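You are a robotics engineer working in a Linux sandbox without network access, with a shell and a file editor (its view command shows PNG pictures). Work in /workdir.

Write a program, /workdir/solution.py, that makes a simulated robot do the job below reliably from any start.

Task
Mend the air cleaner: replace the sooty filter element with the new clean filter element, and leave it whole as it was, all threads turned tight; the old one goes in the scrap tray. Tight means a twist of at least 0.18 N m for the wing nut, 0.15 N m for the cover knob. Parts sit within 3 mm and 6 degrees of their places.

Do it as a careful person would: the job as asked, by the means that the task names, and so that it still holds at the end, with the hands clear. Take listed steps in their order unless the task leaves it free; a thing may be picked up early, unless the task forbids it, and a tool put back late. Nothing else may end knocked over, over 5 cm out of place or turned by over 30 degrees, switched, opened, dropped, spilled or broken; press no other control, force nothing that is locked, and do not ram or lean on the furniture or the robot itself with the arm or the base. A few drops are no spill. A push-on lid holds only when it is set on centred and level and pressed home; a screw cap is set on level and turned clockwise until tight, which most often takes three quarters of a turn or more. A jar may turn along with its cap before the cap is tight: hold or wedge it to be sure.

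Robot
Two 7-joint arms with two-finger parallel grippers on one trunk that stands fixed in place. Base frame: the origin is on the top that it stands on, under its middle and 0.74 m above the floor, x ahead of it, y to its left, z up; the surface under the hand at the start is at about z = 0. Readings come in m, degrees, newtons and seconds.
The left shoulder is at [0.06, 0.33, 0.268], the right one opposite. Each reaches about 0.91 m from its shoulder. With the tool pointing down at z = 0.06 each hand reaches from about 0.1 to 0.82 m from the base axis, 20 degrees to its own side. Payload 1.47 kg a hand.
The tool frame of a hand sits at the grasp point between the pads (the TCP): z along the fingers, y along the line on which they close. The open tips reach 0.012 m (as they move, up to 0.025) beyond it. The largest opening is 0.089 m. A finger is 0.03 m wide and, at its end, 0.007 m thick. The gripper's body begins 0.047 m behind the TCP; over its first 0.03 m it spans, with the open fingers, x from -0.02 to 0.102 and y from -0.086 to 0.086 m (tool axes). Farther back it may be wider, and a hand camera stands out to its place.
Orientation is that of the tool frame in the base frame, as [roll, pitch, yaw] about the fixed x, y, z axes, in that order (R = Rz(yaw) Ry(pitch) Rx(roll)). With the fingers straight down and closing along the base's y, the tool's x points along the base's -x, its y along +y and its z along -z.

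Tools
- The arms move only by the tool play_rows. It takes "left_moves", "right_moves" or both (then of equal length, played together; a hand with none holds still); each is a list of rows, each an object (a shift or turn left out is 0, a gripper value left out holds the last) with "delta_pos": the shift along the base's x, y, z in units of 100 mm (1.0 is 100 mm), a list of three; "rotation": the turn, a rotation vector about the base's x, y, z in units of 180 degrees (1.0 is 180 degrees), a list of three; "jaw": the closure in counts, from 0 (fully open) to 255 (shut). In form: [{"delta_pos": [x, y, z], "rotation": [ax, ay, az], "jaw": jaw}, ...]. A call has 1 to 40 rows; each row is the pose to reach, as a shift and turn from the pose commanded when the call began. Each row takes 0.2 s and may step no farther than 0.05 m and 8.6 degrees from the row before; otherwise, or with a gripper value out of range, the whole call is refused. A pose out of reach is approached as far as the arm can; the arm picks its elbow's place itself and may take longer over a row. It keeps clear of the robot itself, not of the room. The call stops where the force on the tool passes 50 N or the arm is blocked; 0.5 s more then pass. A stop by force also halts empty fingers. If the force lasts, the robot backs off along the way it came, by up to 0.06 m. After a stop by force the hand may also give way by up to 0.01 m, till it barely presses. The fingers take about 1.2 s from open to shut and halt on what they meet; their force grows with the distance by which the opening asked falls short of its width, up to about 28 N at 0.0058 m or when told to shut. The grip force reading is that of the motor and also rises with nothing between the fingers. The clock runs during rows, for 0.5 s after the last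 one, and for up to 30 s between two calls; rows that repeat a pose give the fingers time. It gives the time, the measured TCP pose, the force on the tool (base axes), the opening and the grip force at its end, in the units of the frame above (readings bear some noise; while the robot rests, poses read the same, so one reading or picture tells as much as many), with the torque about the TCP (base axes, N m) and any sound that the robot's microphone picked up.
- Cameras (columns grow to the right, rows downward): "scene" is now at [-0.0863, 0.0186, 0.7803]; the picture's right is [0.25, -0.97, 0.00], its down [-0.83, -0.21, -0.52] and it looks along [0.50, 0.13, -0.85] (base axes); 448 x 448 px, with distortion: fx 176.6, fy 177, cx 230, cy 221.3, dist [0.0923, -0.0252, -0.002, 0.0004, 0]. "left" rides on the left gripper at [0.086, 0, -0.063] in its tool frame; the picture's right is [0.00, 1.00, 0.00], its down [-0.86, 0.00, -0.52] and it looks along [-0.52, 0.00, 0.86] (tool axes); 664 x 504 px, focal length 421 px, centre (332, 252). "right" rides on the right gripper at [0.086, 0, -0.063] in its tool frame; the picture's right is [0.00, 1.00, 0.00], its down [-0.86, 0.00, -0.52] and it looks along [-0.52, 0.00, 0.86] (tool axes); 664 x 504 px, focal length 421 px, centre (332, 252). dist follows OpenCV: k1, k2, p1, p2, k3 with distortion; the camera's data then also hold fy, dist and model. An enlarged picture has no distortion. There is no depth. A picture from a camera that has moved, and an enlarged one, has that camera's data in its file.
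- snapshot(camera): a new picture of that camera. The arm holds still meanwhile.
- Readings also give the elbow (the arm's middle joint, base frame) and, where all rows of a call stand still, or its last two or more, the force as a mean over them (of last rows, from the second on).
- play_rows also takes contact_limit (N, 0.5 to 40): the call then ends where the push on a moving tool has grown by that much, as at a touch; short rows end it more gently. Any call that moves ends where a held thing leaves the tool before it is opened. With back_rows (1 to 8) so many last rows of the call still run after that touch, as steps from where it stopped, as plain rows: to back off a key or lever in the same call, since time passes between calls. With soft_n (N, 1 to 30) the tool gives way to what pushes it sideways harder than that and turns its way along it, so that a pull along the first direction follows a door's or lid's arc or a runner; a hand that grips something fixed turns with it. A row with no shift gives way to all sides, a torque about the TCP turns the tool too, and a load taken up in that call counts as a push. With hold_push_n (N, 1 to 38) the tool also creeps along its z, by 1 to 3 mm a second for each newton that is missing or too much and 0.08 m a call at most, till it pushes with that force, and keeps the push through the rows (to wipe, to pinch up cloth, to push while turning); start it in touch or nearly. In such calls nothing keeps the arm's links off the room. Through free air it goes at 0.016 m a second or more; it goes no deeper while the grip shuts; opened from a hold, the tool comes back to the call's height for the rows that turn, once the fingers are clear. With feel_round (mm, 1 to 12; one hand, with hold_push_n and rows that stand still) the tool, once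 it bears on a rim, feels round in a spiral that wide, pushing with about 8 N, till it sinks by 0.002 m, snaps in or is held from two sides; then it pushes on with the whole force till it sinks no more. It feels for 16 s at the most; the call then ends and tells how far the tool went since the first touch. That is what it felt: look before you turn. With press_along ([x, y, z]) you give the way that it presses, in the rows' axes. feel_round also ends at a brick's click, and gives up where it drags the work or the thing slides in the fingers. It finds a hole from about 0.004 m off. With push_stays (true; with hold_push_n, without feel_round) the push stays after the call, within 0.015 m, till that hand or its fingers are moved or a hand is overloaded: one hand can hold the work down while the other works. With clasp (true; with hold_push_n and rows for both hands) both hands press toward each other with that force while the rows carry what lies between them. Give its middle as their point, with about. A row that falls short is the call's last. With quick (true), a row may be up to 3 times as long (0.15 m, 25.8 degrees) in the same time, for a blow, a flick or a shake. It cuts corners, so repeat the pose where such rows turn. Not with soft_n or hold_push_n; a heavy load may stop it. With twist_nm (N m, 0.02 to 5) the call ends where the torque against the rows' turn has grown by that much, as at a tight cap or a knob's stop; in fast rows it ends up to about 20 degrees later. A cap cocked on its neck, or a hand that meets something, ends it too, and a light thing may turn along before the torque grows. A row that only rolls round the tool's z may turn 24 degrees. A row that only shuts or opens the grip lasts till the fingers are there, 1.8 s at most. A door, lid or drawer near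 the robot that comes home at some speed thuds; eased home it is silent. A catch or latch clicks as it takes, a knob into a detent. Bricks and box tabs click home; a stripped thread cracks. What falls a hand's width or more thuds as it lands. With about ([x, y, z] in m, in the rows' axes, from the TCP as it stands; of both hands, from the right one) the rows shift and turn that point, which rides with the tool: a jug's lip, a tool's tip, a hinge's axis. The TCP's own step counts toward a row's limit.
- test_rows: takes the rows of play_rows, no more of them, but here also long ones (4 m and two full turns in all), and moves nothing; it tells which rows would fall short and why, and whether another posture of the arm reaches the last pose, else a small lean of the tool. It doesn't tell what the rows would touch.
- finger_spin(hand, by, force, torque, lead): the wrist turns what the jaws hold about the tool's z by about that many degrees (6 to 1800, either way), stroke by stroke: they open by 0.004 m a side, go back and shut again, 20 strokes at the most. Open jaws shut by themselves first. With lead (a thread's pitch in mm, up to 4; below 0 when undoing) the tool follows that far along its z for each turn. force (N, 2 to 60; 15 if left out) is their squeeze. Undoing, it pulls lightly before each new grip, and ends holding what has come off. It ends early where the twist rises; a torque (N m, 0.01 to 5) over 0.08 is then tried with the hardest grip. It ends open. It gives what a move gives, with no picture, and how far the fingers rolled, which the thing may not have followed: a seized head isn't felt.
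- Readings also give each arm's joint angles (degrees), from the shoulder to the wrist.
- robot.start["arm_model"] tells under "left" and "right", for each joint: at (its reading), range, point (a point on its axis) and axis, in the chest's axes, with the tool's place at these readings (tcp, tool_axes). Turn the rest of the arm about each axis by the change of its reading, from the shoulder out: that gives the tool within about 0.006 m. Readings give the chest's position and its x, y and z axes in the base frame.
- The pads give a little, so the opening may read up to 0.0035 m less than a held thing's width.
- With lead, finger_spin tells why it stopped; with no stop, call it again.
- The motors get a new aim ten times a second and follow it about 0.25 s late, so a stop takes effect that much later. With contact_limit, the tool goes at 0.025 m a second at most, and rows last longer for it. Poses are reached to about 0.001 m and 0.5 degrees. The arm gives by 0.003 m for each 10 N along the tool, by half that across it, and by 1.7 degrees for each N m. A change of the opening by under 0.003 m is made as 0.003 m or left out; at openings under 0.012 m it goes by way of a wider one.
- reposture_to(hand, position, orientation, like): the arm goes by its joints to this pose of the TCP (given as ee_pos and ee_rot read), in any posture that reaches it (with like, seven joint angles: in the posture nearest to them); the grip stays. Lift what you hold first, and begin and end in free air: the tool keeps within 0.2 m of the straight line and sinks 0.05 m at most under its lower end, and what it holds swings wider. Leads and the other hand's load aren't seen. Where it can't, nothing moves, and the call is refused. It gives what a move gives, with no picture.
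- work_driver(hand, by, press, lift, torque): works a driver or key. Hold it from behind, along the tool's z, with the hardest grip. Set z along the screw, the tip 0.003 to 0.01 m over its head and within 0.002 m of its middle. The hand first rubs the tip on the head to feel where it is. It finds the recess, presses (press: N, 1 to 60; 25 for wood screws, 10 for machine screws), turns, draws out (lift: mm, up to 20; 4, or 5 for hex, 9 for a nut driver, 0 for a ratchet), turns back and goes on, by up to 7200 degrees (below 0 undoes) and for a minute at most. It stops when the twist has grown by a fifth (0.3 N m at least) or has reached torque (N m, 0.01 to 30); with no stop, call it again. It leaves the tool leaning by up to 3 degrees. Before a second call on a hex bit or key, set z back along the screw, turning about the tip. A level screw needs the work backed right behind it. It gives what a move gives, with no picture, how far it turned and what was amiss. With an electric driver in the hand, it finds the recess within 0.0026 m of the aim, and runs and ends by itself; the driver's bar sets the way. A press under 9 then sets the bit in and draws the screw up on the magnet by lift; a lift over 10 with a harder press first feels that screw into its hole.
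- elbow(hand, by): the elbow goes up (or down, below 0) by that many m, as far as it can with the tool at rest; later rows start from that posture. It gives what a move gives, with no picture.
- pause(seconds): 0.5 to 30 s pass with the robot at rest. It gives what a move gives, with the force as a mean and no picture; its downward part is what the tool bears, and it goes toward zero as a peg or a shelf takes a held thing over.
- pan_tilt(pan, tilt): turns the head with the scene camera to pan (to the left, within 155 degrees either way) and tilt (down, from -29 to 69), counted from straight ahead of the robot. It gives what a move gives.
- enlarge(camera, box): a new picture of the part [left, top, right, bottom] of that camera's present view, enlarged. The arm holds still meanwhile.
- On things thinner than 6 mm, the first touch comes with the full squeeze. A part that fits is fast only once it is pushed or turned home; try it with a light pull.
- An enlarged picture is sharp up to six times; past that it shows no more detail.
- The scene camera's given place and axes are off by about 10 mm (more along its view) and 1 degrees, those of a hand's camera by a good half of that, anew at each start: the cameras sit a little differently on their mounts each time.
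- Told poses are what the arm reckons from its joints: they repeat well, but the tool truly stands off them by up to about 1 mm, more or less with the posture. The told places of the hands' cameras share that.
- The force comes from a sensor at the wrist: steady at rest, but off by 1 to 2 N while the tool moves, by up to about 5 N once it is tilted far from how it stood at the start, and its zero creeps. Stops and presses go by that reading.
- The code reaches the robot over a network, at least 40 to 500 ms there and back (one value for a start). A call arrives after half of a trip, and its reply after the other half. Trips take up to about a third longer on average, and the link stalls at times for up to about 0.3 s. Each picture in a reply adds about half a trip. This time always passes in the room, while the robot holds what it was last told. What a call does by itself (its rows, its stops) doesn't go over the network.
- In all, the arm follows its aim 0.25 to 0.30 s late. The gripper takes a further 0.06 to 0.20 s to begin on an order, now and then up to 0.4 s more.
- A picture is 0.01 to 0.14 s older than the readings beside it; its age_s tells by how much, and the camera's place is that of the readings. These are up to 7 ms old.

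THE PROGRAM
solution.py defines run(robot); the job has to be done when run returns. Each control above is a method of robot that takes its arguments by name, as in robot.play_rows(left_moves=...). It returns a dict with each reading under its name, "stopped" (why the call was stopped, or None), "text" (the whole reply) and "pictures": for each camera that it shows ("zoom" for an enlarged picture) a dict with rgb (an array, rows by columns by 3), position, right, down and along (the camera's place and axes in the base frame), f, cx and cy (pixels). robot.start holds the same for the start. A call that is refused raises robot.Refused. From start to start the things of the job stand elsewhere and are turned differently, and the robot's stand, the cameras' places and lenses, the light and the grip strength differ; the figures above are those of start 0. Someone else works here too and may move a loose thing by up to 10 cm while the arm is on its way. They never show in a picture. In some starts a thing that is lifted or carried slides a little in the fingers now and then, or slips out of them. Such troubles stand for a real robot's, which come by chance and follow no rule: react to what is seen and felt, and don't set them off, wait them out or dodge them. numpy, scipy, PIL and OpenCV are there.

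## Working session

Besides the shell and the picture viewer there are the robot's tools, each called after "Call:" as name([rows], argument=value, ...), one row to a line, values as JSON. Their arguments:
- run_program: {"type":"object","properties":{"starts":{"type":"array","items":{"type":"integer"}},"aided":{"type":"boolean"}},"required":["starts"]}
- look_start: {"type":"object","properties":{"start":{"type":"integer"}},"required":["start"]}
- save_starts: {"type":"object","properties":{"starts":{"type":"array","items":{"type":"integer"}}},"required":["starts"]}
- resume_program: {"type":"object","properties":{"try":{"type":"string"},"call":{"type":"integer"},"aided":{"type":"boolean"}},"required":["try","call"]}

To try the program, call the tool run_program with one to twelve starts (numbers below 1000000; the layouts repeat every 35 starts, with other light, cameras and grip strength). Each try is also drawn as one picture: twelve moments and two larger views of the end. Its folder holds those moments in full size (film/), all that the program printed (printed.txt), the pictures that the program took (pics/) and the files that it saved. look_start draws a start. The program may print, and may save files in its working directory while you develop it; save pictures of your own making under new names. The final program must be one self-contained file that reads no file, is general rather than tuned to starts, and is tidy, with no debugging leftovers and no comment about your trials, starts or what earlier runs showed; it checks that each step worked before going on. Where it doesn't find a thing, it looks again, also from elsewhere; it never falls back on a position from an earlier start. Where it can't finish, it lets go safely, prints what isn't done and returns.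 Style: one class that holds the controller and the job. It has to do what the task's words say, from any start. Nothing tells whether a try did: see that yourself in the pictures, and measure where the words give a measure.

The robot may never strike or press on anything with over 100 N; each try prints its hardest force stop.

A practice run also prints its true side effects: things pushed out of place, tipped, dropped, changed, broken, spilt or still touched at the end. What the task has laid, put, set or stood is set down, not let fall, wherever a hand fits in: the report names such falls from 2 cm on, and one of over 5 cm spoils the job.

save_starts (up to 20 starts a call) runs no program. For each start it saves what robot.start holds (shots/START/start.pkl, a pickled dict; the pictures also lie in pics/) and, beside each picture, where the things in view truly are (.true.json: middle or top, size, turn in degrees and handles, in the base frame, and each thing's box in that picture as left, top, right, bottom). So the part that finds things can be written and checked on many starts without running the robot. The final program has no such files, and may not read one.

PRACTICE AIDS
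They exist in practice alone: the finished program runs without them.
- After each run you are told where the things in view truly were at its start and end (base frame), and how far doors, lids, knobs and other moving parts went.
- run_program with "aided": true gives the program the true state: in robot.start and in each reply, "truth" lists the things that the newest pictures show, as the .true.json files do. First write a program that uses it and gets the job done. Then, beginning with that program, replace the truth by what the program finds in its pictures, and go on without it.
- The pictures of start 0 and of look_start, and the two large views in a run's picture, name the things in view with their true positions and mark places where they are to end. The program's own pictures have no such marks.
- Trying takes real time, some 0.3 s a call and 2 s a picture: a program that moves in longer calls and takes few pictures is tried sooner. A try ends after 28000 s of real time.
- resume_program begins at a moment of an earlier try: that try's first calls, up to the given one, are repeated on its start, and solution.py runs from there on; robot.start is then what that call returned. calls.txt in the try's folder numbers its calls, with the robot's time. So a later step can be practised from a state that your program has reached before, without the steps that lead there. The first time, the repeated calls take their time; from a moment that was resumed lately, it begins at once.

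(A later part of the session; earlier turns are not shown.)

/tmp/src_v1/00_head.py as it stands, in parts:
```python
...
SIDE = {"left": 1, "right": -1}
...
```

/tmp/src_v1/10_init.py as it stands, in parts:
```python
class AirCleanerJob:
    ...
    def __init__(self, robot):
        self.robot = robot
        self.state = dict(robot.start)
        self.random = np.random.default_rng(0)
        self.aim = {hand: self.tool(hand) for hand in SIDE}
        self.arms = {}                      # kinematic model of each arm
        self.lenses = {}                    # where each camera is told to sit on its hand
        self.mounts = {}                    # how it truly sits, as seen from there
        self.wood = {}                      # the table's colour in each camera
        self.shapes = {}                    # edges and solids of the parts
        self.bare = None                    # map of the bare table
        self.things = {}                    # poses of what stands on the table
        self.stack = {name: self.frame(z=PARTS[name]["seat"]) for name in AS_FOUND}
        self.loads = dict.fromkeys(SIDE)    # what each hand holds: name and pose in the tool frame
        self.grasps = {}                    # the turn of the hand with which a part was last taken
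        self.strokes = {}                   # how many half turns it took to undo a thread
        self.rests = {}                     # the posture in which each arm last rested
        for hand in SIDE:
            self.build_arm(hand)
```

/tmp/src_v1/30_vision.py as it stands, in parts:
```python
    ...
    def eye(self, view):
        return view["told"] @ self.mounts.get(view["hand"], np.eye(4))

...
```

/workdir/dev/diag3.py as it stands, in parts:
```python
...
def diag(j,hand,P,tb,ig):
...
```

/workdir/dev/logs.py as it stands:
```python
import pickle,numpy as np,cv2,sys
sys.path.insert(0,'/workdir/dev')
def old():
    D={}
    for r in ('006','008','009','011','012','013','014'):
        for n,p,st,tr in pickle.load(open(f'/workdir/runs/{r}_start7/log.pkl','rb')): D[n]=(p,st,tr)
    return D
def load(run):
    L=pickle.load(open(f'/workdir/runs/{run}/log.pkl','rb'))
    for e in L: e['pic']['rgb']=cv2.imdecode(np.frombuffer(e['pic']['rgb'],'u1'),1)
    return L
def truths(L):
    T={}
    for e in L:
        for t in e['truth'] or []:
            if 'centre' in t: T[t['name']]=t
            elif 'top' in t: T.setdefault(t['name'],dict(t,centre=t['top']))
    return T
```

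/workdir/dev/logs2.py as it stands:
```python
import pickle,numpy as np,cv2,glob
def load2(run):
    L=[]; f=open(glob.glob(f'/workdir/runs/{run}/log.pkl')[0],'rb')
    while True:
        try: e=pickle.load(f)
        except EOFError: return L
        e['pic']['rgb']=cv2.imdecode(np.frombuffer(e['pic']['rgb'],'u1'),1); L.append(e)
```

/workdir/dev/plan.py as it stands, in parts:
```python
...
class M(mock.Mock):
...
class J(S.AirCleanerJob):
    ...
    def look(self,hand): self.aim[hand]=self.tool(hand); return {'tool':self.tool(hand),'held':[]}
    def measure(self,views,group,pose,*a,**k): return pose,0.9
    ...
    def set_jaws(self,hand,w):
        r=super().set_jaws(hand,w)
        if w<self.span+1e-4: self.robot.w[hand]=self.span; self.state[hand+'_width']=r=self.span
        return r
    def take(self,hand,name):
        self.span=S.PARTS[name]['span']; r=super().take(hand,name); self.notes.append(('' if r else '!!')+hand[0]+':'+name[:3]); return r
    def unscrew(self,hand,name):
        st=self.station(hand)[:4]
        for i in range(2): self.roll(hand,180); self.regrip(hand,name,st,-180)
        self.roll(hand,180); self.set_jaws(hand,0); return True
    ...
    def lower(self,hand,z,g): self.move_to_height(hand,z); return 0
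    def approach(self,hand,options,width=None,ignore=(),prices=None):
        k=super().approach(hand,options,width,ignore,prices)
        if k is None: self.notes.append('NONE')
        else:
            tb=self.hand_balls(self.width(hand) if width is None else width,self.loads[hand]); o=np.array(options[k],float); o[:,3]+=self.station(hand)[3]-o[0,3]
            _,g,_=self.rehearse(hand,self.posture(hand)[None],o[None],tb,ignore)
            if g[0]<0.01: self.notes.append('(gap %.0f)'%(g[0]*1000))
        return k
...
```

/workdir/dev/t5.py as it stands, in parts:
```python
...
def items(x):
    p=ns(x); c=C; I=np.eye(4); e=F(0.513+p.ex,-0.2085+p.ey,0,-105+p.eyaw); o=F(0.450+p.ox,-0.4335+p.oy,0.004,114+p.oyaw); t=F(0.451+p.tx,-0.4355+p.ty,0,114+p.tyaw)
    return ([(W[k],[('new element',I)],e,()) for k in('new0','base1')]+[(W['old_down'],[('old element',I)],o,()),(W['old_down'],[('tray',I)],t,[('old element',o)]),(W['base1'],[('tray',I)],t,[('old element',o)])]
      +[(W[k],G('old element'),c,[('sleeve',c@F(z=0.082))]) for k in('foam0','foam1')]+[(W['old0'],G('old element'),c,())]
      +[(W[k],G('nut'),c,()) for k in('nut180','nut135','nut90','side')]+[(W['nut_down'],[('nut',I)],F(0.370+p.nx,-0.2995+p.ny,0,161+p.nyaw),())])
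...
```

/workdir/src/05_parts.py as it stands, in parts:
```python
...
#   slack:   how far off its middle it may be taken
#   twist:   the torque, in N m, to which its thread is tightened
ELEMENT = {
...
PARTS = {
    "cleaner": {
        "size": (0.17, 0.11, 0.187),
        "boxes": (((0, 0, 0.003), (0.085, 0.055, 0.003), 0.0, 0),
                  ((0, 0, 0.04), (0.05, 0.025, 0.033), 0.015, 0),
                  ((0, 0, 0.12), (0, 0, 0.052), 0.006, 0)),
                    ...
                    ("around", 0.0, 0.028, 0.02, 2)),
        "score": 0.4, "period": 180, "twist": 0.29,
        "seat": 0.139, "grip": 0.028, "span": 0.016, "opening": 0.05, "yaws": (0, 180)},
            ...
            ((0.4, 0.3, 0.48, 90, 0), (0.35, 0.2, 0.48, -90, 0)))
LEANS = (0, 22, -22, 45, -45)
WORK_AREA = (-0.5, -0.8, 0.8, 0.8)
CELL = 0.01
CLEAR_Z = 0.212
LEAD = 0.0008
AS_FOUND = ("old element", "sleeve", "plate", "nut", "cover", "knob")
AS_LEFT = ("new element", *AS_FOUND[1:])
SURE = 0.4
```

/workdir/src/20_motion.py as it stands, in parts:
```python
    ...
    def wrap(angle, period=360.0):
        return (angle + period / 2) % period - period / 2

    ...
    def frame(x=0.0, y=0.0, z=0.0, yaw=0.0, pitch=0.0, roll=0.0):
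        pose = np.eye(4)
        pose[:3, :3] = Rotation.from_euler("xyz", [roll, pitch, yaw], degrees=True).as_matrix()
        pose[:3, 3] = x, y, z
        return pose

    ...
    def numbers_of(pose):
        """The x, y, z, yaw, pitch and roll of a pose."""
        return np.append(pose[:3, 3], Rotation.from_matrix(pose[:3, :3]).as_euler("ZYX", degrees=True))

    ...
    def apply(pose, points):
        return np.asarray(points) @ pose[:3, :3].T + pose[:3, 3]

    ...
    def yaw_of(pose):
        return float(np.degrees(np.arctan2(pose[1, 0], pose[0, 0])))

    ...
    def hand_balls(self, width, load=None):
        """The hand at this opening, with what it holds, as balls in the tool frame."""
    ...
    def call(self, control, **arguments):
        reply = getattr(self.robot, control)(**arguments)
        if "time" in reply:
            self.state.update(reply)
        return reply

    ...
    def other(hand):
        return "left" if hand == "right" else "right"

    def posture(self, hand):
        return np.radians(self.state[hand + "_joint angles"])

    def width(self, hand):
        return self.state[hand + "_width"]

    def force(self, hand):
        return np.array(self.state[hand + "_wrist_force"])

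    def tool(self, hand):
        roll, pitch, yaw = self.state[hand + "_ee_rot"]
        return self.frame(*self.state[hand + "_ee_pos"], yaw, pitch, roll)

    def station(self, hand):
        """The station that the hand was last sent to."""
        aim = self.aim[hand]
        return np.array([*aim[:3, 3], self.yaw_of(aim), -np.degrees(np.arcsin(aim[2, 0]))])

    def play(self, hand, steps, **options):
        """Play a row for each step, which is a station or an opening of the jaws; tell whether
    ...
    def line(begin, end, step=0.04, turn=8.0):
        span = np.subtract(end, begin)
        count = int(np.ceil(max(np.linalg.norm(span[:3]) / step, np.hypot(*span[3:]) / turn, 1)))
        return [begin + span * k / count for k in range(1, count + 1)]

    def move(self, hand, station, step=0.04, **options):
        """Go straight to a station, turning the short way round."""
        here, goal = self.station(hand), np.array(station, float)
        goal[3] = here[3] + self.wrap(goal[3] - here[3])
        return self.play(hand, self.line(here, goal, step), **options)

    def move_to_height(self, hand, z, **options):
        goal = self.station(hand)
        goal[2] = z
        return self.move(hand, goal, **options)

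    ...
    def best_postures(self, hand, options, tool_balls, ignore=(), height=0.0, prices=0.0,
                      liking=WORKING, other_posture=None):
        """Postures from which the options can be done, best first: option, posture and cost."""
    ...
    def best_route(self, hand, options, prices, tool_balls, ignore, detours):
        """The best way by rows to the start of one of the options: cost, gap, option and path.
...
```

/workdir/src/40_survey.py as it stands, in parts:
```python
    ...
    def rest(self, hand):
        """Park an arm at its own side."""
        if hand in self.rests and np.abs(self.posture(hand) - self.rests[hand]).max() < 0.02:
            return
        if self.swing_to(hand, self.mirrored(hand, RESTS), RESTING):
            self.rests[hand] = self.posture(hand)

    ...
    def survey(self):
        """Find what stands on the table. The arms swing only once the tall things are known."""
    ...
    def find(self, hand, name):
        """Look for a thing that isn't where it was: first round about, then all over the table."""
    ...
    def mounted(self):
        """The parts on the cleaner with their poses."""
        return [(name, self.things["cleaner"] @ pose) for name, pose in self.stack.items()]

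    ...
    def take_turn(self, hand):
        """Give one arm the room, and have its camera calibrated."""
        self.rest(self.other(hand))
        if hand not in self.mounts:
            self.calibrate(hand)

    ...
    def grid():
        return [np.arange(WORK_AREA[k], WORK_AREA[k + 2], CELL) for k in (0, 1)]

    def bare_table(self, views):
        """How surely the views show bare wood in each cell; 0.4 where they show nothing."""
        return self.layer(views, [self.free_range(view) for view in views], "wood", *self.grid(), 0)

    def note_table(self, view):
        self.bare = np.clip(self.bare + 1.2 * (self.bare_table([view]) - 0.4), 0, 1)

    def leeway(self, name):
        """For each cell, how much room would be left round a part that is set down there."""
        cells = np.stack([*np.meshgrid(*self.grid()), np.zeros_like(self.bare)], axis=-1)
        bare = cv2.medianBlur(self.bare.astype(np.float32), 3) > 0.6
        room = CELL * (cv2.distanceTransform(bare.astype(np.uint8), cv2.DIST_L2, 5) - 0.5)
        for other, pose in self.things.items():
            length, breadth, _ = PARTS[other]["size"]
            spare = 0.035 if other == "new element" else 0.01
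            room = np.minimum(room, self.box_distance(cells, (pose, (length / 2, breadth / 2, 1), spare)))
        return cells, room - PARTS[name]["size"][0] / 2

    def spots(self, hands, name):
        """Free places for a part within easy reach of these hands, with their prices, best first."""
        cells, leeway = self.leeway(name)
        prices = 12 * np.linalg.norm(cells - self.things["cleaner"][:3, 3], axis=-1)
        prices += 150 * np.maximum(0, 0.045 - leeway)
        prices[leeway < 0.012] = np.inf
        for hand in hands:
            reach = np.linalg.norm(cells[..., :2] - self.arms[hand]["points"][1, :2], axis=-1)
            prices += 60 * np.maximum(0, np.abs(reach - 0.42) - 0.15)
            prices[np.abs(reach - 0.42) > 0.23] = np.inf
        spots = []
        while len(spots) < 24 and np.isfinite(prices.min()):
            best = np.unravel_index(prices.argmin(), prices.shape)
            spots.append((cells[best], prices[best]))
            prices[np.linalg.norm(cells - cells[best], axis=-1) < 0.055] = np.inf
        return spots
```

View /workdir/runs/023_start22/film.png

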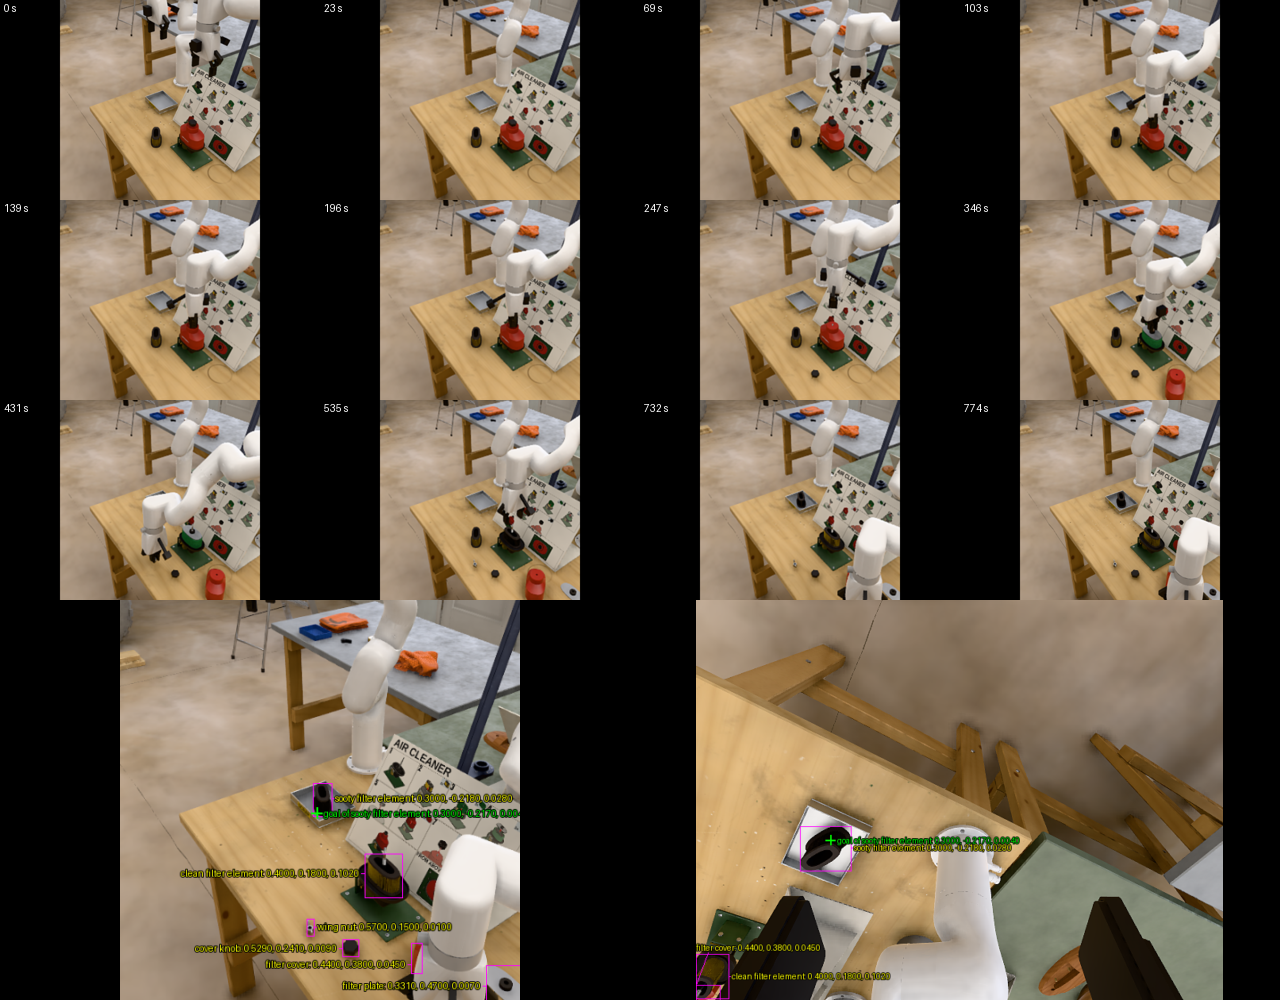

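```bash
cd /workdir; rm src/60_handling.py
cat > src/60_taking.py <<'EOF'

    # ------------------------------------------------------------------ taking parts

    def upright(self, pose, z=0.0):
        return self.frame(*pose[:2, 3], z, self.yaw_of(pose))

    def place_of(self, name):
        return self.things["cleaner"] @ self.stack[name] if name in self.stack else self.things[name]

    def station_at(self, tool):
        return self.numbers_of(tool @ self.frame(roll=180))[:5]

    def grip(self, name, yaw=0.0, lean=0.0):
        """The tool's pose in the frame of a part that it takes with this turn and lean."""
        part = PARTS[name]
        height = part["grip"] - PADS + 0.013 * abs(np.sin(np.radians(lean)))
        pads = self.frame(part.get("slack", 0) * lean / 45, 0, height, 0, lean, 180)
        return self.frame(yaw=yaw) @ pads @ self.frame(z=-PADS)

    def grasp_paths(self, name, pose, leans=UPRIGHT, on_cleaner=False):
        """For each way to take a part, the stations that the hand has to pass, and its grip."""
        threaded = on_cleaner and "twist" in PARTS[name]
        yaws = np.arange(0, 360, 15) - self.yaw_of(pose) if threaded else PARTS[name]["yaws"]
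        grips = [self.grip(name, yaw, lean) for yaw, lean in itertools.product(yaws, leans)]
        low = np.array([self.station_at(self.upright(pose, pose[2, 3]) @ grip) for grip in grips])
        high = low + UP * (CLEAR_Z - pose[2, 3] if on_cleaner else 0.08)
        stops = (high, low, low + HALF_TURN, high + HALF_TURN) if threaded else (high, low)
        return np.stack(stops, axis=1), grips

    def grip_price(self, name, grip):
        """An upright grip is best, and so is the one with which the part came off the cleaner."""
        _, _, _, yaw, lean = self.station_at(grip)
        change = abs(self.wrap(yaw - self.grasps.get(name, yaw)))
        return abs(lean) / 12 + (0 if change < 1 else 4 if change > 179 else 30)

    def effort(self, hand, paths, name, ignore):
        """How awkward the best of these paths is for an arm; infinite if it can follow none."""
        choices = self.best_postures(hand, paths, self.hand_balls(PARTS[name]["opening"]), ignore,
                                     other_posture=self.rests.get(self.other(hand)))
        return choices[0][2] if choices else np.inf

    def effort_to_take(self, hand, name, leans=UPRIGHT):
        on_cleaner = name in self.stack
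        paths, _ = self.grasp_paths(name, self.place_of(name), leans, on_cleaner)
        return self.effort(hand, paths, name, ("cleaner",) if on_cleaner else (name,))

    def sight_cleaner(self, view):
        """Measure the cleaner anew, since the arm's reckoning varies a little with its posture."""
        pose, merit = self.measure([view], [("cleaner", np.eye(4))], self.things["cleaner"],
                                   (0.003, 0.003, 0.002, 0.6, 0, 0), self.mounted() + view["held"])
        if merit > 0.5:
            self.things["cleaner"] = self.upright(pose)

    def sight_on_cleaner(self, view, name):
        """Measure the uppermost part on the cleaner; tell whether it shows about at its seat."""
        self.sight_cleaner(view)
        others = [(other, pose) for other, pose in self.mounted() if other != name]
        threaded = "twist" in PARTS[name]
        reach = ((0.0005, 0.0005, 0.005, PARTS[name]["period"] / 2, 0, 0) if threaded
                 else (0.004, 0.004, 0.005, 8, 3, 3))
        pose, merit = self.measure([view], [(name, np.eye(4))], self.place_of(name), reach, others,
                                   ("cleaner",))
        if merit > SURE:
            self.stack[name] = np.linalg.inv(self.things["cleaner"]) @ pose
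        return merit > SURE

    def sight_on_table(self, view, name, around=()):
        """Measure a thing that stands on the table; tell whether it shows about where expected."""
        turn = PARTS[name]["period"] / 2 if "twist" in PARTS[name] else 20
        around = view["held"] + [(other, self.things[other]) for other in around]
        pose, merit = self.measure([view], [(name, np.eye(4))], self.things[name],
                                   (0.016, 0.016, 0.0015, turn, 0, 0), around)
        if merit > SURE:
            self.things[name] = self.upright(pose, self.things[name][2, 3])
        return merit > SURE

    def line_up(self, hand, name, leans):
        """Bring the open hand over a part and look. Returns the path and the grip, or two None."""
        opening, on_cleaner = PARTS[name]["opening"], name in self.stack
        blind = []
        for _ in range(4):
            paths, grips = self.grasp_paths(name, self.place_of(name), leans, on_cleaner)
            prices = np.array([self.grip_price(name, grip) for grip in grips])
            for yaw in blind:
                prices += 10 * (np.abs(self.wrap(paths[:, 0, 3] - yaw)) < 50)
            k = self.approach(hand, paths, opening, ("cleaner",) if on_cleaner else (name,), prices)
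            if k is None:
                break
            self.set_jaws(hand, opening)
            view, here = self.look(hand), self.station(hand)
            if on_cleaner and not self.sight_on_cleaner(view, name):
                blind.append(here[3])
            elif not on_cleaner and not self.sight_on_table(view, name):
                self.find(hand, name)
            else:
                paths, grips = self.grasp_paths(name, self.place_of(name), leans, on_cleaner)
                turns = np.abs(self.wrap(paths[:, 0, 3:] - here[3:])).sum(axis=1)
                k = turns.argmin()
                if turns[k] < 10 and np.linalg.norm(paths[k, 0, :2] - here[:2]) < 0.012:
                    return paths[k], grips[k]
        return None, None

    def take(self, hand, name, leans):
        """Grasp a part and lift it, off its thread if it has one; tell whether the hand has it."""
        part, on_cleaner = PARTS[name], name in self.stack
        path, grip = self.line_up(hand, name, leans)
        if path is None:
            return False
        self.move(hand, path[0])
        self.move_to_height(hand, max(path[1, 2] + 0.045, 0.215 * on_cleaner))
        taken = self.move(hand, path[1], step=0.005, contact_limit=6)
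        if taken and on_cleaner and "twist" in part:
            taken, grip = self.unscrew(hand, name), self.grip(name)
        elif taken:
            self.set_jaws(hand, part.get("closed", 0.0))
            taken = self.feels(hand, name)
        if not taken:
            self.set_jaws(hand, part["opening"])
            self.move_to_height(hand, path[0, 2])
            return False
        if on_cleaner and "twist" not in part:
            self.grasps[name] = self.yaw_of(grip)
        self.loads[hand] = name, np.linalg.inv(grip)
        (self.stack if on_cleaner else self.things).pop(name)
        self.move_to_height(hand, path[0, 2], step=0.01)
        return self.holds(hand)

    def feels(self, hand, name):
        """Whether the jaws press on something as broad as this part; in doubt, they feel twice."""
        for _ in range(2):
            if (-0.008 < self.width(hand) - PARTS[name]["span"] < 0.005
                    and self.state[hand + "_grip_force"] > 0.6):
                return True
            self.call("pause", seconds=0.5)
        return False

    def holds(self, hand):
        """Whether the jaws still hold their load; a lost one is taken to lie under the hand."""
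        name, held = self.loads[hand]
        if self.feels(hand, name):
            return True
        self.loads[hand] = None
        self.things[name] = self.upright(self.tool(hand) @ held)
        return False

    def askew(self, hand):
        """Whether the load sits otherwise in the jaws than it does in a plain upright grip."""
        x, y, z, _, lean = self.station_for(hand, np.eye(4))
        return np.linalg.norm([x, y, z - PARTS[self.loads[hand][0]]["grip"]]) > 0.006 or abs(lean) > 8

    def sight_load(self, hand, view):
        """Measure how the load sits in the jaws, which may squeeze it flatter."""
        (name, held), flip = self.loads[hand], self.frame(roll=180)
        squeeze = np.diag([1, self.width(hand) / PARTS[name]["span"] if "closed" in PARTS[name] else 1, 1, 1])
        pose, merit = self.measure([view], [(name, squeeze @ flip @ held)], view["tool"] @ flip,
                                   (0.008, 0.0015, 0.008, PARTS[name].get("play", 3), 12, 0))
        if merit > SURE:
            self.loads[hand] = name, np.linalg.inv(view["tool"]) @ pose @ flip @ held
            view["held"] = [(name, pose @ flip @ held)]

    def carry(self, hand, paths, ignore=(), prices=0.0):
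        """Take the load to the start of one of the paths and see how it sits in the jaws there.
        Returns the path's number and the view, or two None."""
        k = self.approach(hand, paths, ignore=ignore, prices=prices)
        if k is None or not self.holds(hand):
            return None, None
        view = self.look(hand)
        self.sight_load(hand, view)
        return k, view
EOF
cat > src/65_placing.py <<'EOF'

    # ------------------------------------------------------------------ setting parts down

    def station_for(self, hand, pose):
        """The station at which the load has this pose."""
        return self.station_at(pose @ np.linalg.inv(self.loads[hand][1]))

    def lower(self, hand, z, guarded):
        """Sink till the load touches, which is expected at height z. Returns how much higher it
        did; the last stretch is gone with a light touch."""
        sinking = self.station(hand)[2] < z + guarded or self.move_to_height(hand, z + guarded)
        if sinking and self.move_to_height(hand, z + 0.006, step=0.004, contact_limit=4):
            self.move_to_height(hand, z - 0.005, step=0.002, contact_limit=3)
        return self.station(hand)[2] - z

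    def let_go(self, hand, height):
        """Open the jaws and rise to a height, with the hand upright again if it leant but little."""
        self.set_jaws(hand, PARTS[self.loads[hand][0]]["opening"])
        self.loads[hand] = None
        x, y, z, yaw, lean = self.station(hand)
        self.move_to_height(hand, z + 0.025, step=0.015)
        self.move(hand, [x, y, height, yaw, lean * (abs(lean) > 10)])

    def set_down(self, hand, pose):
        """Stand the load on the table or in the tray, at a pose under the hand, and check it."""
        name, goal, hover = self.loads[hand][0], self.station_for(hand, pose), self.station(hand)[2]
        self.move(hand, [*goal[:2], hover, *goal[3:]])
        short = self.lower(hand, goal[2], 0.035)
        if not self.holds(hand):
            return False
        if short > 0.008:
            self.move_to_height(hand, hover)
            self.bare[np.linalg.norm(self.cells() - pose[:3, 3], axis=-1) < 0.04] = 0
            return False
        self.let_go(hand, goal[2] + 0.08)
        self.things[name] = pose
        return True

    def drop_paths(self, grip, poses):
        """The paths on which a hand looks at these places, and then sets a part down there."""
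        low = np.array([self.station_at(pose @ grip) for pose in poses])
        return np.stack([low + 0.21 * UP, low], axis=1)

    def set_aside(self, hand, heir=None):
        """Set the load down on bare table, where the heir, if there is one, can take it upright."""
        name, held = self.loads[hand]
        spots = self.spots({hand, heir or hand}, name)
        for first in range(0, len(spots), 6):
            offers = [(self.frame(*spot, yaw), price)
                      for spot, price in spots[first:first + 6] for yaw in range(0, 360, 45)]
            if heir:
                offers = self.within_reach(heir, name, offers)
            if not offers:
                continue
            poses, prices = zip(*offers)
            k, view = self.carry(hand, self.drop_paths(np.linalg.inv(held), poses), prices=prices)
            if not self.loads[hand]:
                return False
            if view:
                self.note_table(view)
                nearest = np.linalg.norm(self.cells() - poses[k][:3, 3], axis=-1).argmin()
                return (self.leeway(name).flat[nearest] > 0.004 and self.set_down(hand, poses[k])
                        and self.sight_on_table(self.look(hand), name))
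        raise RuntimeError(f"there is no room to set the {name} down")

    def within_reach(self, hand, name, offers):
        """Those of the offered poses at which a hand could take a part, priced by its effort."""
        paths = [self.grasp_paths(name, pose)[0] for pose, _ in offers]
        choices = self.best_postures(hand, np.concatenate(paths),
                                     self.hand_balls(PARTS[name]["opening"]),
                                     other_posture=self.rests.get(self.other(hand)))
        efforts = {k // len(paths[0]): cost for k, _, cost in reversed(choices)}
        return [(offers[k][0], offers[k][1] + cost) for k, cost in efforts.items()]

    def tray_poses(self):
        return [self.things["tray"] @ self.frame(x, y, 0.004, yaw + flip)
                for x, y, yaw in IN_TRAY for flip in (0, 180)]

    def scrap(self, hand):
        """Stand the load in the scrap tray, and check that it is in there."""
        (name, held), before = self.loads[hand], self.things["tray"]
        prices = np.repeat(np.abs(IN_TRAY) @ (60, 60, 0.05), 2)
        k, view = self.carry(hand, self.drop_paths(np.linalg.inv(held), self.tray_poses()),
                             ("tray",), prices)
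        if view is None:
            return False
        if not self.sight_on_table(view, "tray"):
            self.find(hand, "tray")
            return False
        if (abs(self.wrap(self.yaw_of(self.things["tray"]) - self.yaw_of(before))) > 25
                or not self.set_down(hand, self.tray_poses()[k])):
            return False
        view = self.look(hand)
        if not self.sight_on_table(view, "tray", [name]):
            self.find(hand, "tray")
        x, y, _ = self.apply(np.linalg.inv(self.things["tray"]), self.things[name][:3, 3])
        return abs(x) < 0.04 and abs(y) < 0.04 and self.sight_on_table(view, name, ["tray"])
EOF
cat > src/70_fitting.py <<'EOF'

    # ------------------------------------------------------------------ fitting parts

    def seat_of(self, name, yaw):
        """Where a part belongs on the cleaner; the sleeve has to follow the element."""
        below = self.stack.get("new element", np.eye(4)) if name == "sleeve" else np.eye(4)
        return self.things["cleaner"] @ self.upright(below, PARTS[name]["seat"]) @ self.frame(yaw=yaw)

    def seated(self, name):
        """Whether a part on the cleaner was last seen at its seat."""
        x, y, z, yaw, pitch, roll = self.numbers_of(self.stack[name])
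        turn = 0.0 if "twist" in PARTS[name] else self.wrap(yaw, 180)
        return (np.linalg.norm([x, y, z - PARTS[name]["seat"]]) < 0.0027
                and np.linalg.norm([turn, pitch, roll]) < 4.5)

    def fit(self, hand):
        """Put the load on the cleaner, screw it tight if it has a thread, and check how it sits."""
        name = self.loads[hand][0]
        part, threaded = PARTS[name], "twist" in PARTS[name]
        if self.askew(hand):
            self.set_aside(hand, hand)
            return False
        yaws = range(0, 360, 15) if threaded else (0, 180)
        low = np.array([self.station_for(hand, self.seat_of(name, yaw)) for yaw in yaws])
        high = low + UP * (CLEAR_Z - part["seat"])
        stops = (high, low, low - HALF_TURN, high - HALF_TURN) if threaded else (high, low)
        prices = (0, 8) if name in self.grasps else 0
        k, view = self.carry(hand, np.stack(stops, axis=1), ("cleaner",), prices)
        if view is None or self.askew(hand):
            return False
        self.sight_cleaner(view)
        seat = self.seat_of(name, yaws[k])
        if threaded:
            seat = seat @ self.frame(yaw=low[k, 3] - self.station_for(hand, seat)[3])
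        goal = self.station_for(hand, seat)
        self.move(hand, [*goal[:2], high[k, 2], *goal[3:]])
        short = self.lower(hand, goal[2] + 0.0045 * threaded, 0.183 - part["seat"])
        if not self.holds(hand):
            return False
        if short > 0.003 or threaded and not self.screw_on(hand, name, seat):
            self.move_to_height(hand, high[k, 2], step=0.01)
            return False
        self.let_go(hand, CLEAR_Z + 0.02)
        self.stack[name] = np.linalg.inv(self.things["cleaner"]) @ seat
        return self.sight_on_cleaner(self.look(hand), name) and self.seated(name)

    # ------------------------------------------------------------------ threads

    def roll(self, hand, turn, lead=0.0, **options):
        """Turn the hand about the upright through its grasp point, following a thread."""
        x, y, z, yaw, _ = self.station(hand)
        goal = [x, y, z + lead * turn / 360, yaw + turn, 0]
        return self.play(hand, self.line(np.array([x, y, z, yaw, 0]), goal, turn=23), **options)

    def regrip(self, hand, name, start, turn):
        """Let go of a threaded part, roll back by about this turn to start, and shut the jaws."""
        here = self.station(hand)
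        centred = np.array([*start[:3], here[3], 0])
        back = [*start[:3], here[3] + turn + self.wrap(start[3] - here[3] - turn), 0]
        self.play(hand, [PARTS[name]["opening"], *self.line(here, centred),
                         *self.line(centred, back, turn=23), 0.0])

    def on_thread(self, hand):
        """Whether what the jaws hold resists a light pull."""
        before, z = self.force(hand)[2], self.station(hand)[2]
        self.move_to_height(hand, z + 0.003)
        resists = self.force(hand)[2] < before - 2.5
        resists = resists or not self.move_to_height(hand, z + 0.008, step=0.002, contact_limit=4)
        if resists:
            self.move_to_height(hand, z)
        return resists

    def unscrew(self, hand, name):
        """Undo a thread by half turns, till a light pull lifts the part."""
        start = self.station(hand)
        ahead = (self.yaw_of(self.place_of(name)) - start[3]) % PARTS[name]["period"]
        self.roll(hand, ahead)
        self.set_jaws(hand, 0.0)
        for count in range(25):
            self.roll(hand, 180 if count else 180 - ahead, LEAD)
            if not self.feels(hand, name):
                return False
            if not self.on_thread(hand):
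                return True
            start[2] += LEAD / 2 * (count < 13)
            self.regrip(hand, name, start, -180)
        return False

    def twist(self, hand, readings):
        """The mean torque about the upright over a few readings."""
        return np.mean([self.call("pause", seconds=0.5)[hand + "_ft_torque"][2]
                        for _ in range(readings)])

    def screw_on(self, hand, name, seat):
        """Start the load on its thread, run it down by half turns and tighten it."""
        idle, first = self.twist(hand, 6), self.station(hand)
        circle = np.array([self.station_for(hand, seat @ self.frame(yaw=-yaw))
                           for yaw in np.arange(0, 181, 7.5)])
        circle[:, 2] = first[2] - 0.0007
        for _ in range(2):
            self.play(hand, circle)
            if self.on_thread(hand):
                break
            self.play(hand, circle[::-1] + 0.002 * UP)
        else:
            return False
        start = np.array([*seat[:2, 3], seat[2, 3] + PARTS[name]["grip"] + 0.001, first[3], 0])
        wanted = idle + PARTS[name]["twist"]
        for _ in range(24):
            self.regrip(hand, name, start, 180)
            if self.roll(hand, -180, LEAD, twist_nm=0.12):
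                continue
            while (left := 90 + self.wrap(self.station(hand)[3] - start[3] + 90)) > 2:
                self.roll(hand, -min(left, 5))
                if self.twist(hand, 2) > wanted and self.twist(hand, 4) > wanted - 0.02:
                    return True
        return False
EOF
cat > src/80_job.py <<'EOF'

    # ------------------------------------------------------------------ the job

    def effort_to_scrap(self, hand):
        paths = self.drop_paths(self.grip("old element"), self.tray_poses())
        return self.effort(hand, paths, "old element", ("tray",))

    def choose_hand(self):
        """The arm that has the easier work at the cleaner and can do the most without help."""
        costs = {}
        for hand in SIDE:
            costs[hand] = sum(min(self.effort_to_take(hand, name), 200) for name in ("nut", "sleeve"))
            costs[hand] += min(self.effort_to_take(hand, "new element"), DETOUR)
            costs[hand] += min(self.effort_to_scrap(hand), DETOUR)
            costs[hand] += 2 * max(0, 10 - len(self.spots([hand], "cover")))
        return min(costs, key=costs.get)

    def choose_taker(self, name, hand):
        """Which hand is to take a part that this one needs, and how it may lean."""
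        efforts = {(hand, UPRIGHT): self.effort_to_take(hand, name)}
        if efforts[hand, UPRIGHT] > DETOUR:
            ways = itertools.product(SIDE, [UPRIGHT] if name in self.stack else [UPRIGHT, LEANS])
            for taker, leans in ways:
                if (taker, leans) not in efforts:
                    extra = DETOUR + (taker not in self.mounts) + 2 * (leans == LEANS)
                    efforts[taker, leans] = self.effort_to_take(taker, name, leans) + extra
        return min(efforts, key=efforts.get)

    def transfer(self, name, hand, deliver):
        """Have a hand take a part and deliver it; the other passes on what is out of its reach."""
        for attempt in range(12):
            taker = next((holder for holder in SIDE if self.loads[holder]), None)
            if taker is None:
                taker, leans = self.choose_taker(name, hand)
                self.take_turn(taker)
                if not self.take(taker, name, leans):
                    continue
            elif attempt % 4 == 3:
                self.set_aside(taker, hand)
                continue
            if taker != hand:
                self.set_aside(taker, hand)
            elif deliver(hand):
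                return
        raise RuntimeError(f"the {name} could not be moved to its place")

    def mend(self):
        self.survey()
        for hand in SIDE:
            self.rest(hand)
        hand = self.choose_hand()
        for name in reversed(AS_FOUND[1:]):
            self.transfer(name, hand, self.set_aside)
        efforts = {arm: self.effort_to_scrap(arm) + DETOUR * (arm != hand) for arm in SIDE}
        self.transfer("old element", min(efforts, key=efforts.get), self.scrap)
        for name in AS_LEFT:
            self.transfer(name, hand, self.fit)
        self.rest(hand)
EOF
python3 - <<'EOF'
import re
def sub(f,a,b):
    s=open(f).read(); assert a in s,(f,a); open(f,'w').write(s.replace(a,b))
sub('src/05_parts.py','LEANS = (0, 22, -22, 45, -45)\n','UPRIGHT = (0,)\nLEANS = (0, 22, -22, 45, -45)\nUP = np.array([0, 0, 1, 0, 0])\nHALF_TURN = np.array([0, 0, 0, 180, 0])\nPADS = 0.018\nDETOUR = 7\n'
    '# Places for the old element in the tray: x, y and yaw.\nIN_TRAY = (*((0, 0, yaw) for yaw in (0, 25, -25, 50, -50)),\n           *((x, y, 0) for x in (0.018, -0.018) for y in (0.016, -0.016)))\n')
sub('src/05_parts.py','"twist": 0.29,','"twist": 0.29, "play": 25,')
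sub('src/05_parts.py','#   twist: ','#   play:    how far it can turn between the shut jaws\n#   twist: ')
sub('src/10_init.py',"        self.strokes = {}                   # how many half turns it took to undo a thread\n","")
sub('src/10_init.py',"the turn of the hand with which a part was last taken","the turn of the hand with which a part came off")
sub('src/40_survey.py','''    def bare_table(self, views):''','''    def cells(self):
        return np.stack([*np.meshgrid(*self.grid()), np.zeros_like(self.bare)], axis=-1)

    def bare_table(self, views):''')
sub('src/40_survey.py','''        cells = np.stack([*np.meshgrid(*self.grid()), np.zeros_like(self.bare)], axis=-1)
        bare =''','''        cells = self.cells()
        bare =''')
sub('src/40_survey.py','return cells, room - PARTS','return room - PARTS')
sub('src/40_survey.py','cells, leeway = self.leeway(name)','cells, leeway = self.cells(), self.leeway(name)')
sub('dev/plan.py',"""    def take(self,hand,name):
        self.span=S.PARTS[name]['span']; r=super().take(hand,name); self.notes.append(('' if r else '!!')+hand[0]+':'+name[:3]); return r""",
"""    def take(self,hand,name,leans):
        self.span=S.PARTS[name]['span']; r=super().take(hand,name,leans); self.notes.append(('' if r else '!!')+hand[0]+':'+name[:3]+('/%.0f'%self.station(hand)[4] if len(leans)>1 else '')); return r""")
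sub('dev/plan.py',"st=self.station(hand)[:4]","st=self.station(hand)")
sub('dev/plan.py',"ignore=(),prices=None):","ignore=(),prices=0.0):")
sub('dev/plan.py',"if g[0]<0.01: self.notes.append('(gap %.0f)'%(g[0]*1000))","if g[0]<0.012: self.notes.append('(gap %.0f)'%(g[0]*1000))")
EOF
cat dev/build.sh; dev/build.sh; cd dev; (OMP_NUM_THREADS=1 python3 plan.py 7 0 > /tmp/p1.txt 2>&1 &) ; OMP_NUM_THREADS=1 timeout 500 python3 plan.py 15 27; cat /tmp/p1.txt
```

```text
#!/bin/bash
cat /workdir/src/[0-8]*.py "$@" > /workdir/solution.py
15 cpu 139 t 19 rep 3 cal r [(150, np.float64(0.32)), (-90, np.float64(0.32)), (-150, np.float64(0.32))] NONE !!r:kno NONE !!r:kno NONE !!r:kno NONE !!r:kno NONE !!r:kno NONE !!r:kno NONE !!r:kno NONE !!r:kno NONE !!r:kno NONE !!r:kno NONE !!r:kno NONE !!r:kno GAVE UP the knob could not be moved to its place
27 cpu 11 t 372 rep 3 cal l [(0, np.float64(0.32)), (-120, np.float64(0.32)), (120, np.float64(0.24))] l:kno l:cov l:nut l:pla l:sle l:old l:new l:sle l:pla l:nut l:cov l:kno
7 cpu 10 t 380 rep 1 cal r [(90, np.float64(0.32)), (-30, np.float64(0.32)), (-150, np.float64(0.24))] r:kno r:cov r:nut r:pla r:sle r:old r:new r:sle r:pla r:nut r:cov r:kno
0 cpu 15 t 372 rep 5 cal r [(-120, np.float64(0.32)), (120, np.float64(0.32)), (0, np.float64(0.24))] r:kno r:cov r:nut r:pla r:sle r:old r:new r:sle r:pla r:nut r:cov r:kno
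```

```bash
cd /workdir/dev; cat > t11.py <<'EOF'
from plan import *
s=int(sys.argv[1]); r=M(s); j=J(r); j.s=s; j.notes=[]; j.placed=[]; j.span=0
j.survey()
print({k:j.numbers_of(v)[:4] for k,v in j.things.items()})
for h in S.SIDE:
    print(h,np.degrees(j.posture(h)).round(),j.station(h))
    for n in ('knob','cover','nut','sleeve','new element'):
        t=time.time(); print('  ',n,j.effort_to_take(h,n),time.time()-t)
h=j.choose_hand(); j.take_turn(h); print(h,np.degrees(j.posture(h)).round(),j.station(h))
paths,grips=j.grasp_paths('knob',j.place_of('knob'),(0,),True)
tb=j.hand_balls(0.046)
ch=j.best_postures(h,paths,tb,('cleaner',),S.SAFE_Z)
for k,q,c in ch[:8]: print(k,np.degrees(q).round(),c)
ch=j.best_postures(h,paths,tb,('cleaner',),0)
for k,q,c in ch[:8]: print('low',k,np.degrees(q).round(),c)
print(j.best_route(h,paths,np.zeros(len(paths)),tb,('cleaner',),300)[:3])
EOF
OMP_NUM_THREADS=1 python3 t11.py 15
```

```text
{'cleaner': array([ 0.05, -0.17,  0.  , 90.  ]), 'leaflet': array([-0.228, -0.304,  0.   , 84.   ]), 'tray': array([  0.024,  -0.575,   0.   , 102.   ]), 'new element': array([ 0.182, -0.471,  0.   , 60.   ])}
left [-145.   20.  117.   84.  -19.  104.   -7.] [ 0.34  0.64  0.46 25.   -0.  ]
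   knob 3.8218923049212554 0.4548835754394531
   cover 0.21302786695308684 0.06657242774963379
   nut 4.711957936536608 0.3438577651977539
   sleeve 1.7486958743318284 0.060706377029418945
   new element inf 0.026354551315307617
right [-154.   15.  120.   85.  -14.  103.   24.] [  0.34  -0.64   0.46 -60.    -0.  ]
   knob 0.18987128706919643 0.3827552795410156
   cover 0.09691365502506298 0.10054326057434082
   nut 0.44068790262709434 0.5230758190155029
   sleeve 1.1834316538052776 0.09475231170654297
   new element 14.372733188345903 0.07396221160888672
right [-66.  61. 147. 152. -29.  85.  69.] [ 0.154 -0.11   0.24  30.    -0.   ]
4 [ 95. -60.  -1. 136.  -1. 104.  35.] 0.16144576965050517
4 [ 82. -61.   5. 136.   4. 104.  25.] 0.18666117076500566
4 [100. -61.  -2. 136.  -2. 104.  38.] 0.20508982148976307
3 [ 91. -60.   1. 136.   1. 104.  47.] 0.22163559529790988
3 [ 90. -60.   1. 136.   1. 104.  46.] 0.22412274558981304
4 [104. -61.  -4. 136.  -4. 104.  41.] 0.2494797162872251
3 [ 81. -61.   5. 136.   5. 105.  39.] 0.25660900508888307
4 [105. -61.  -5. 136.  -4. 104.  42.] 0.2567120542199487
low 4 [ 90. -71.   2. 162.   2.  89.  31.] 0.17230331372178032
low 4 [ 96. -71.  -1. 162.  -1.  89.  35.] 0.1767911599508898
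low 4 [ 98. -71.  -3. 162.  -3.  89.  37.] 0.21121216585774227
low 4 [101. -71.  -4. 162.  -4.  89.  39.] 0.24428111748197634
low 3 [ 88. -71.   3. 162.   3.  89.  44.] 0.25038423393106346
low 3 [ 87. -71.   4. 162.   4.  89.  44.] 0.25573810176475364
low 3 [ 86. -71.   5. 162.   5.  89.  42.] 0.26886184815857017
low 3 [ 85. -71.   5. 162.   5.  89.  42.] 0.2696808947353496
(np.float64(52.95804760846161), np.float64(-0.010514147579669952), np.int64(22))
```

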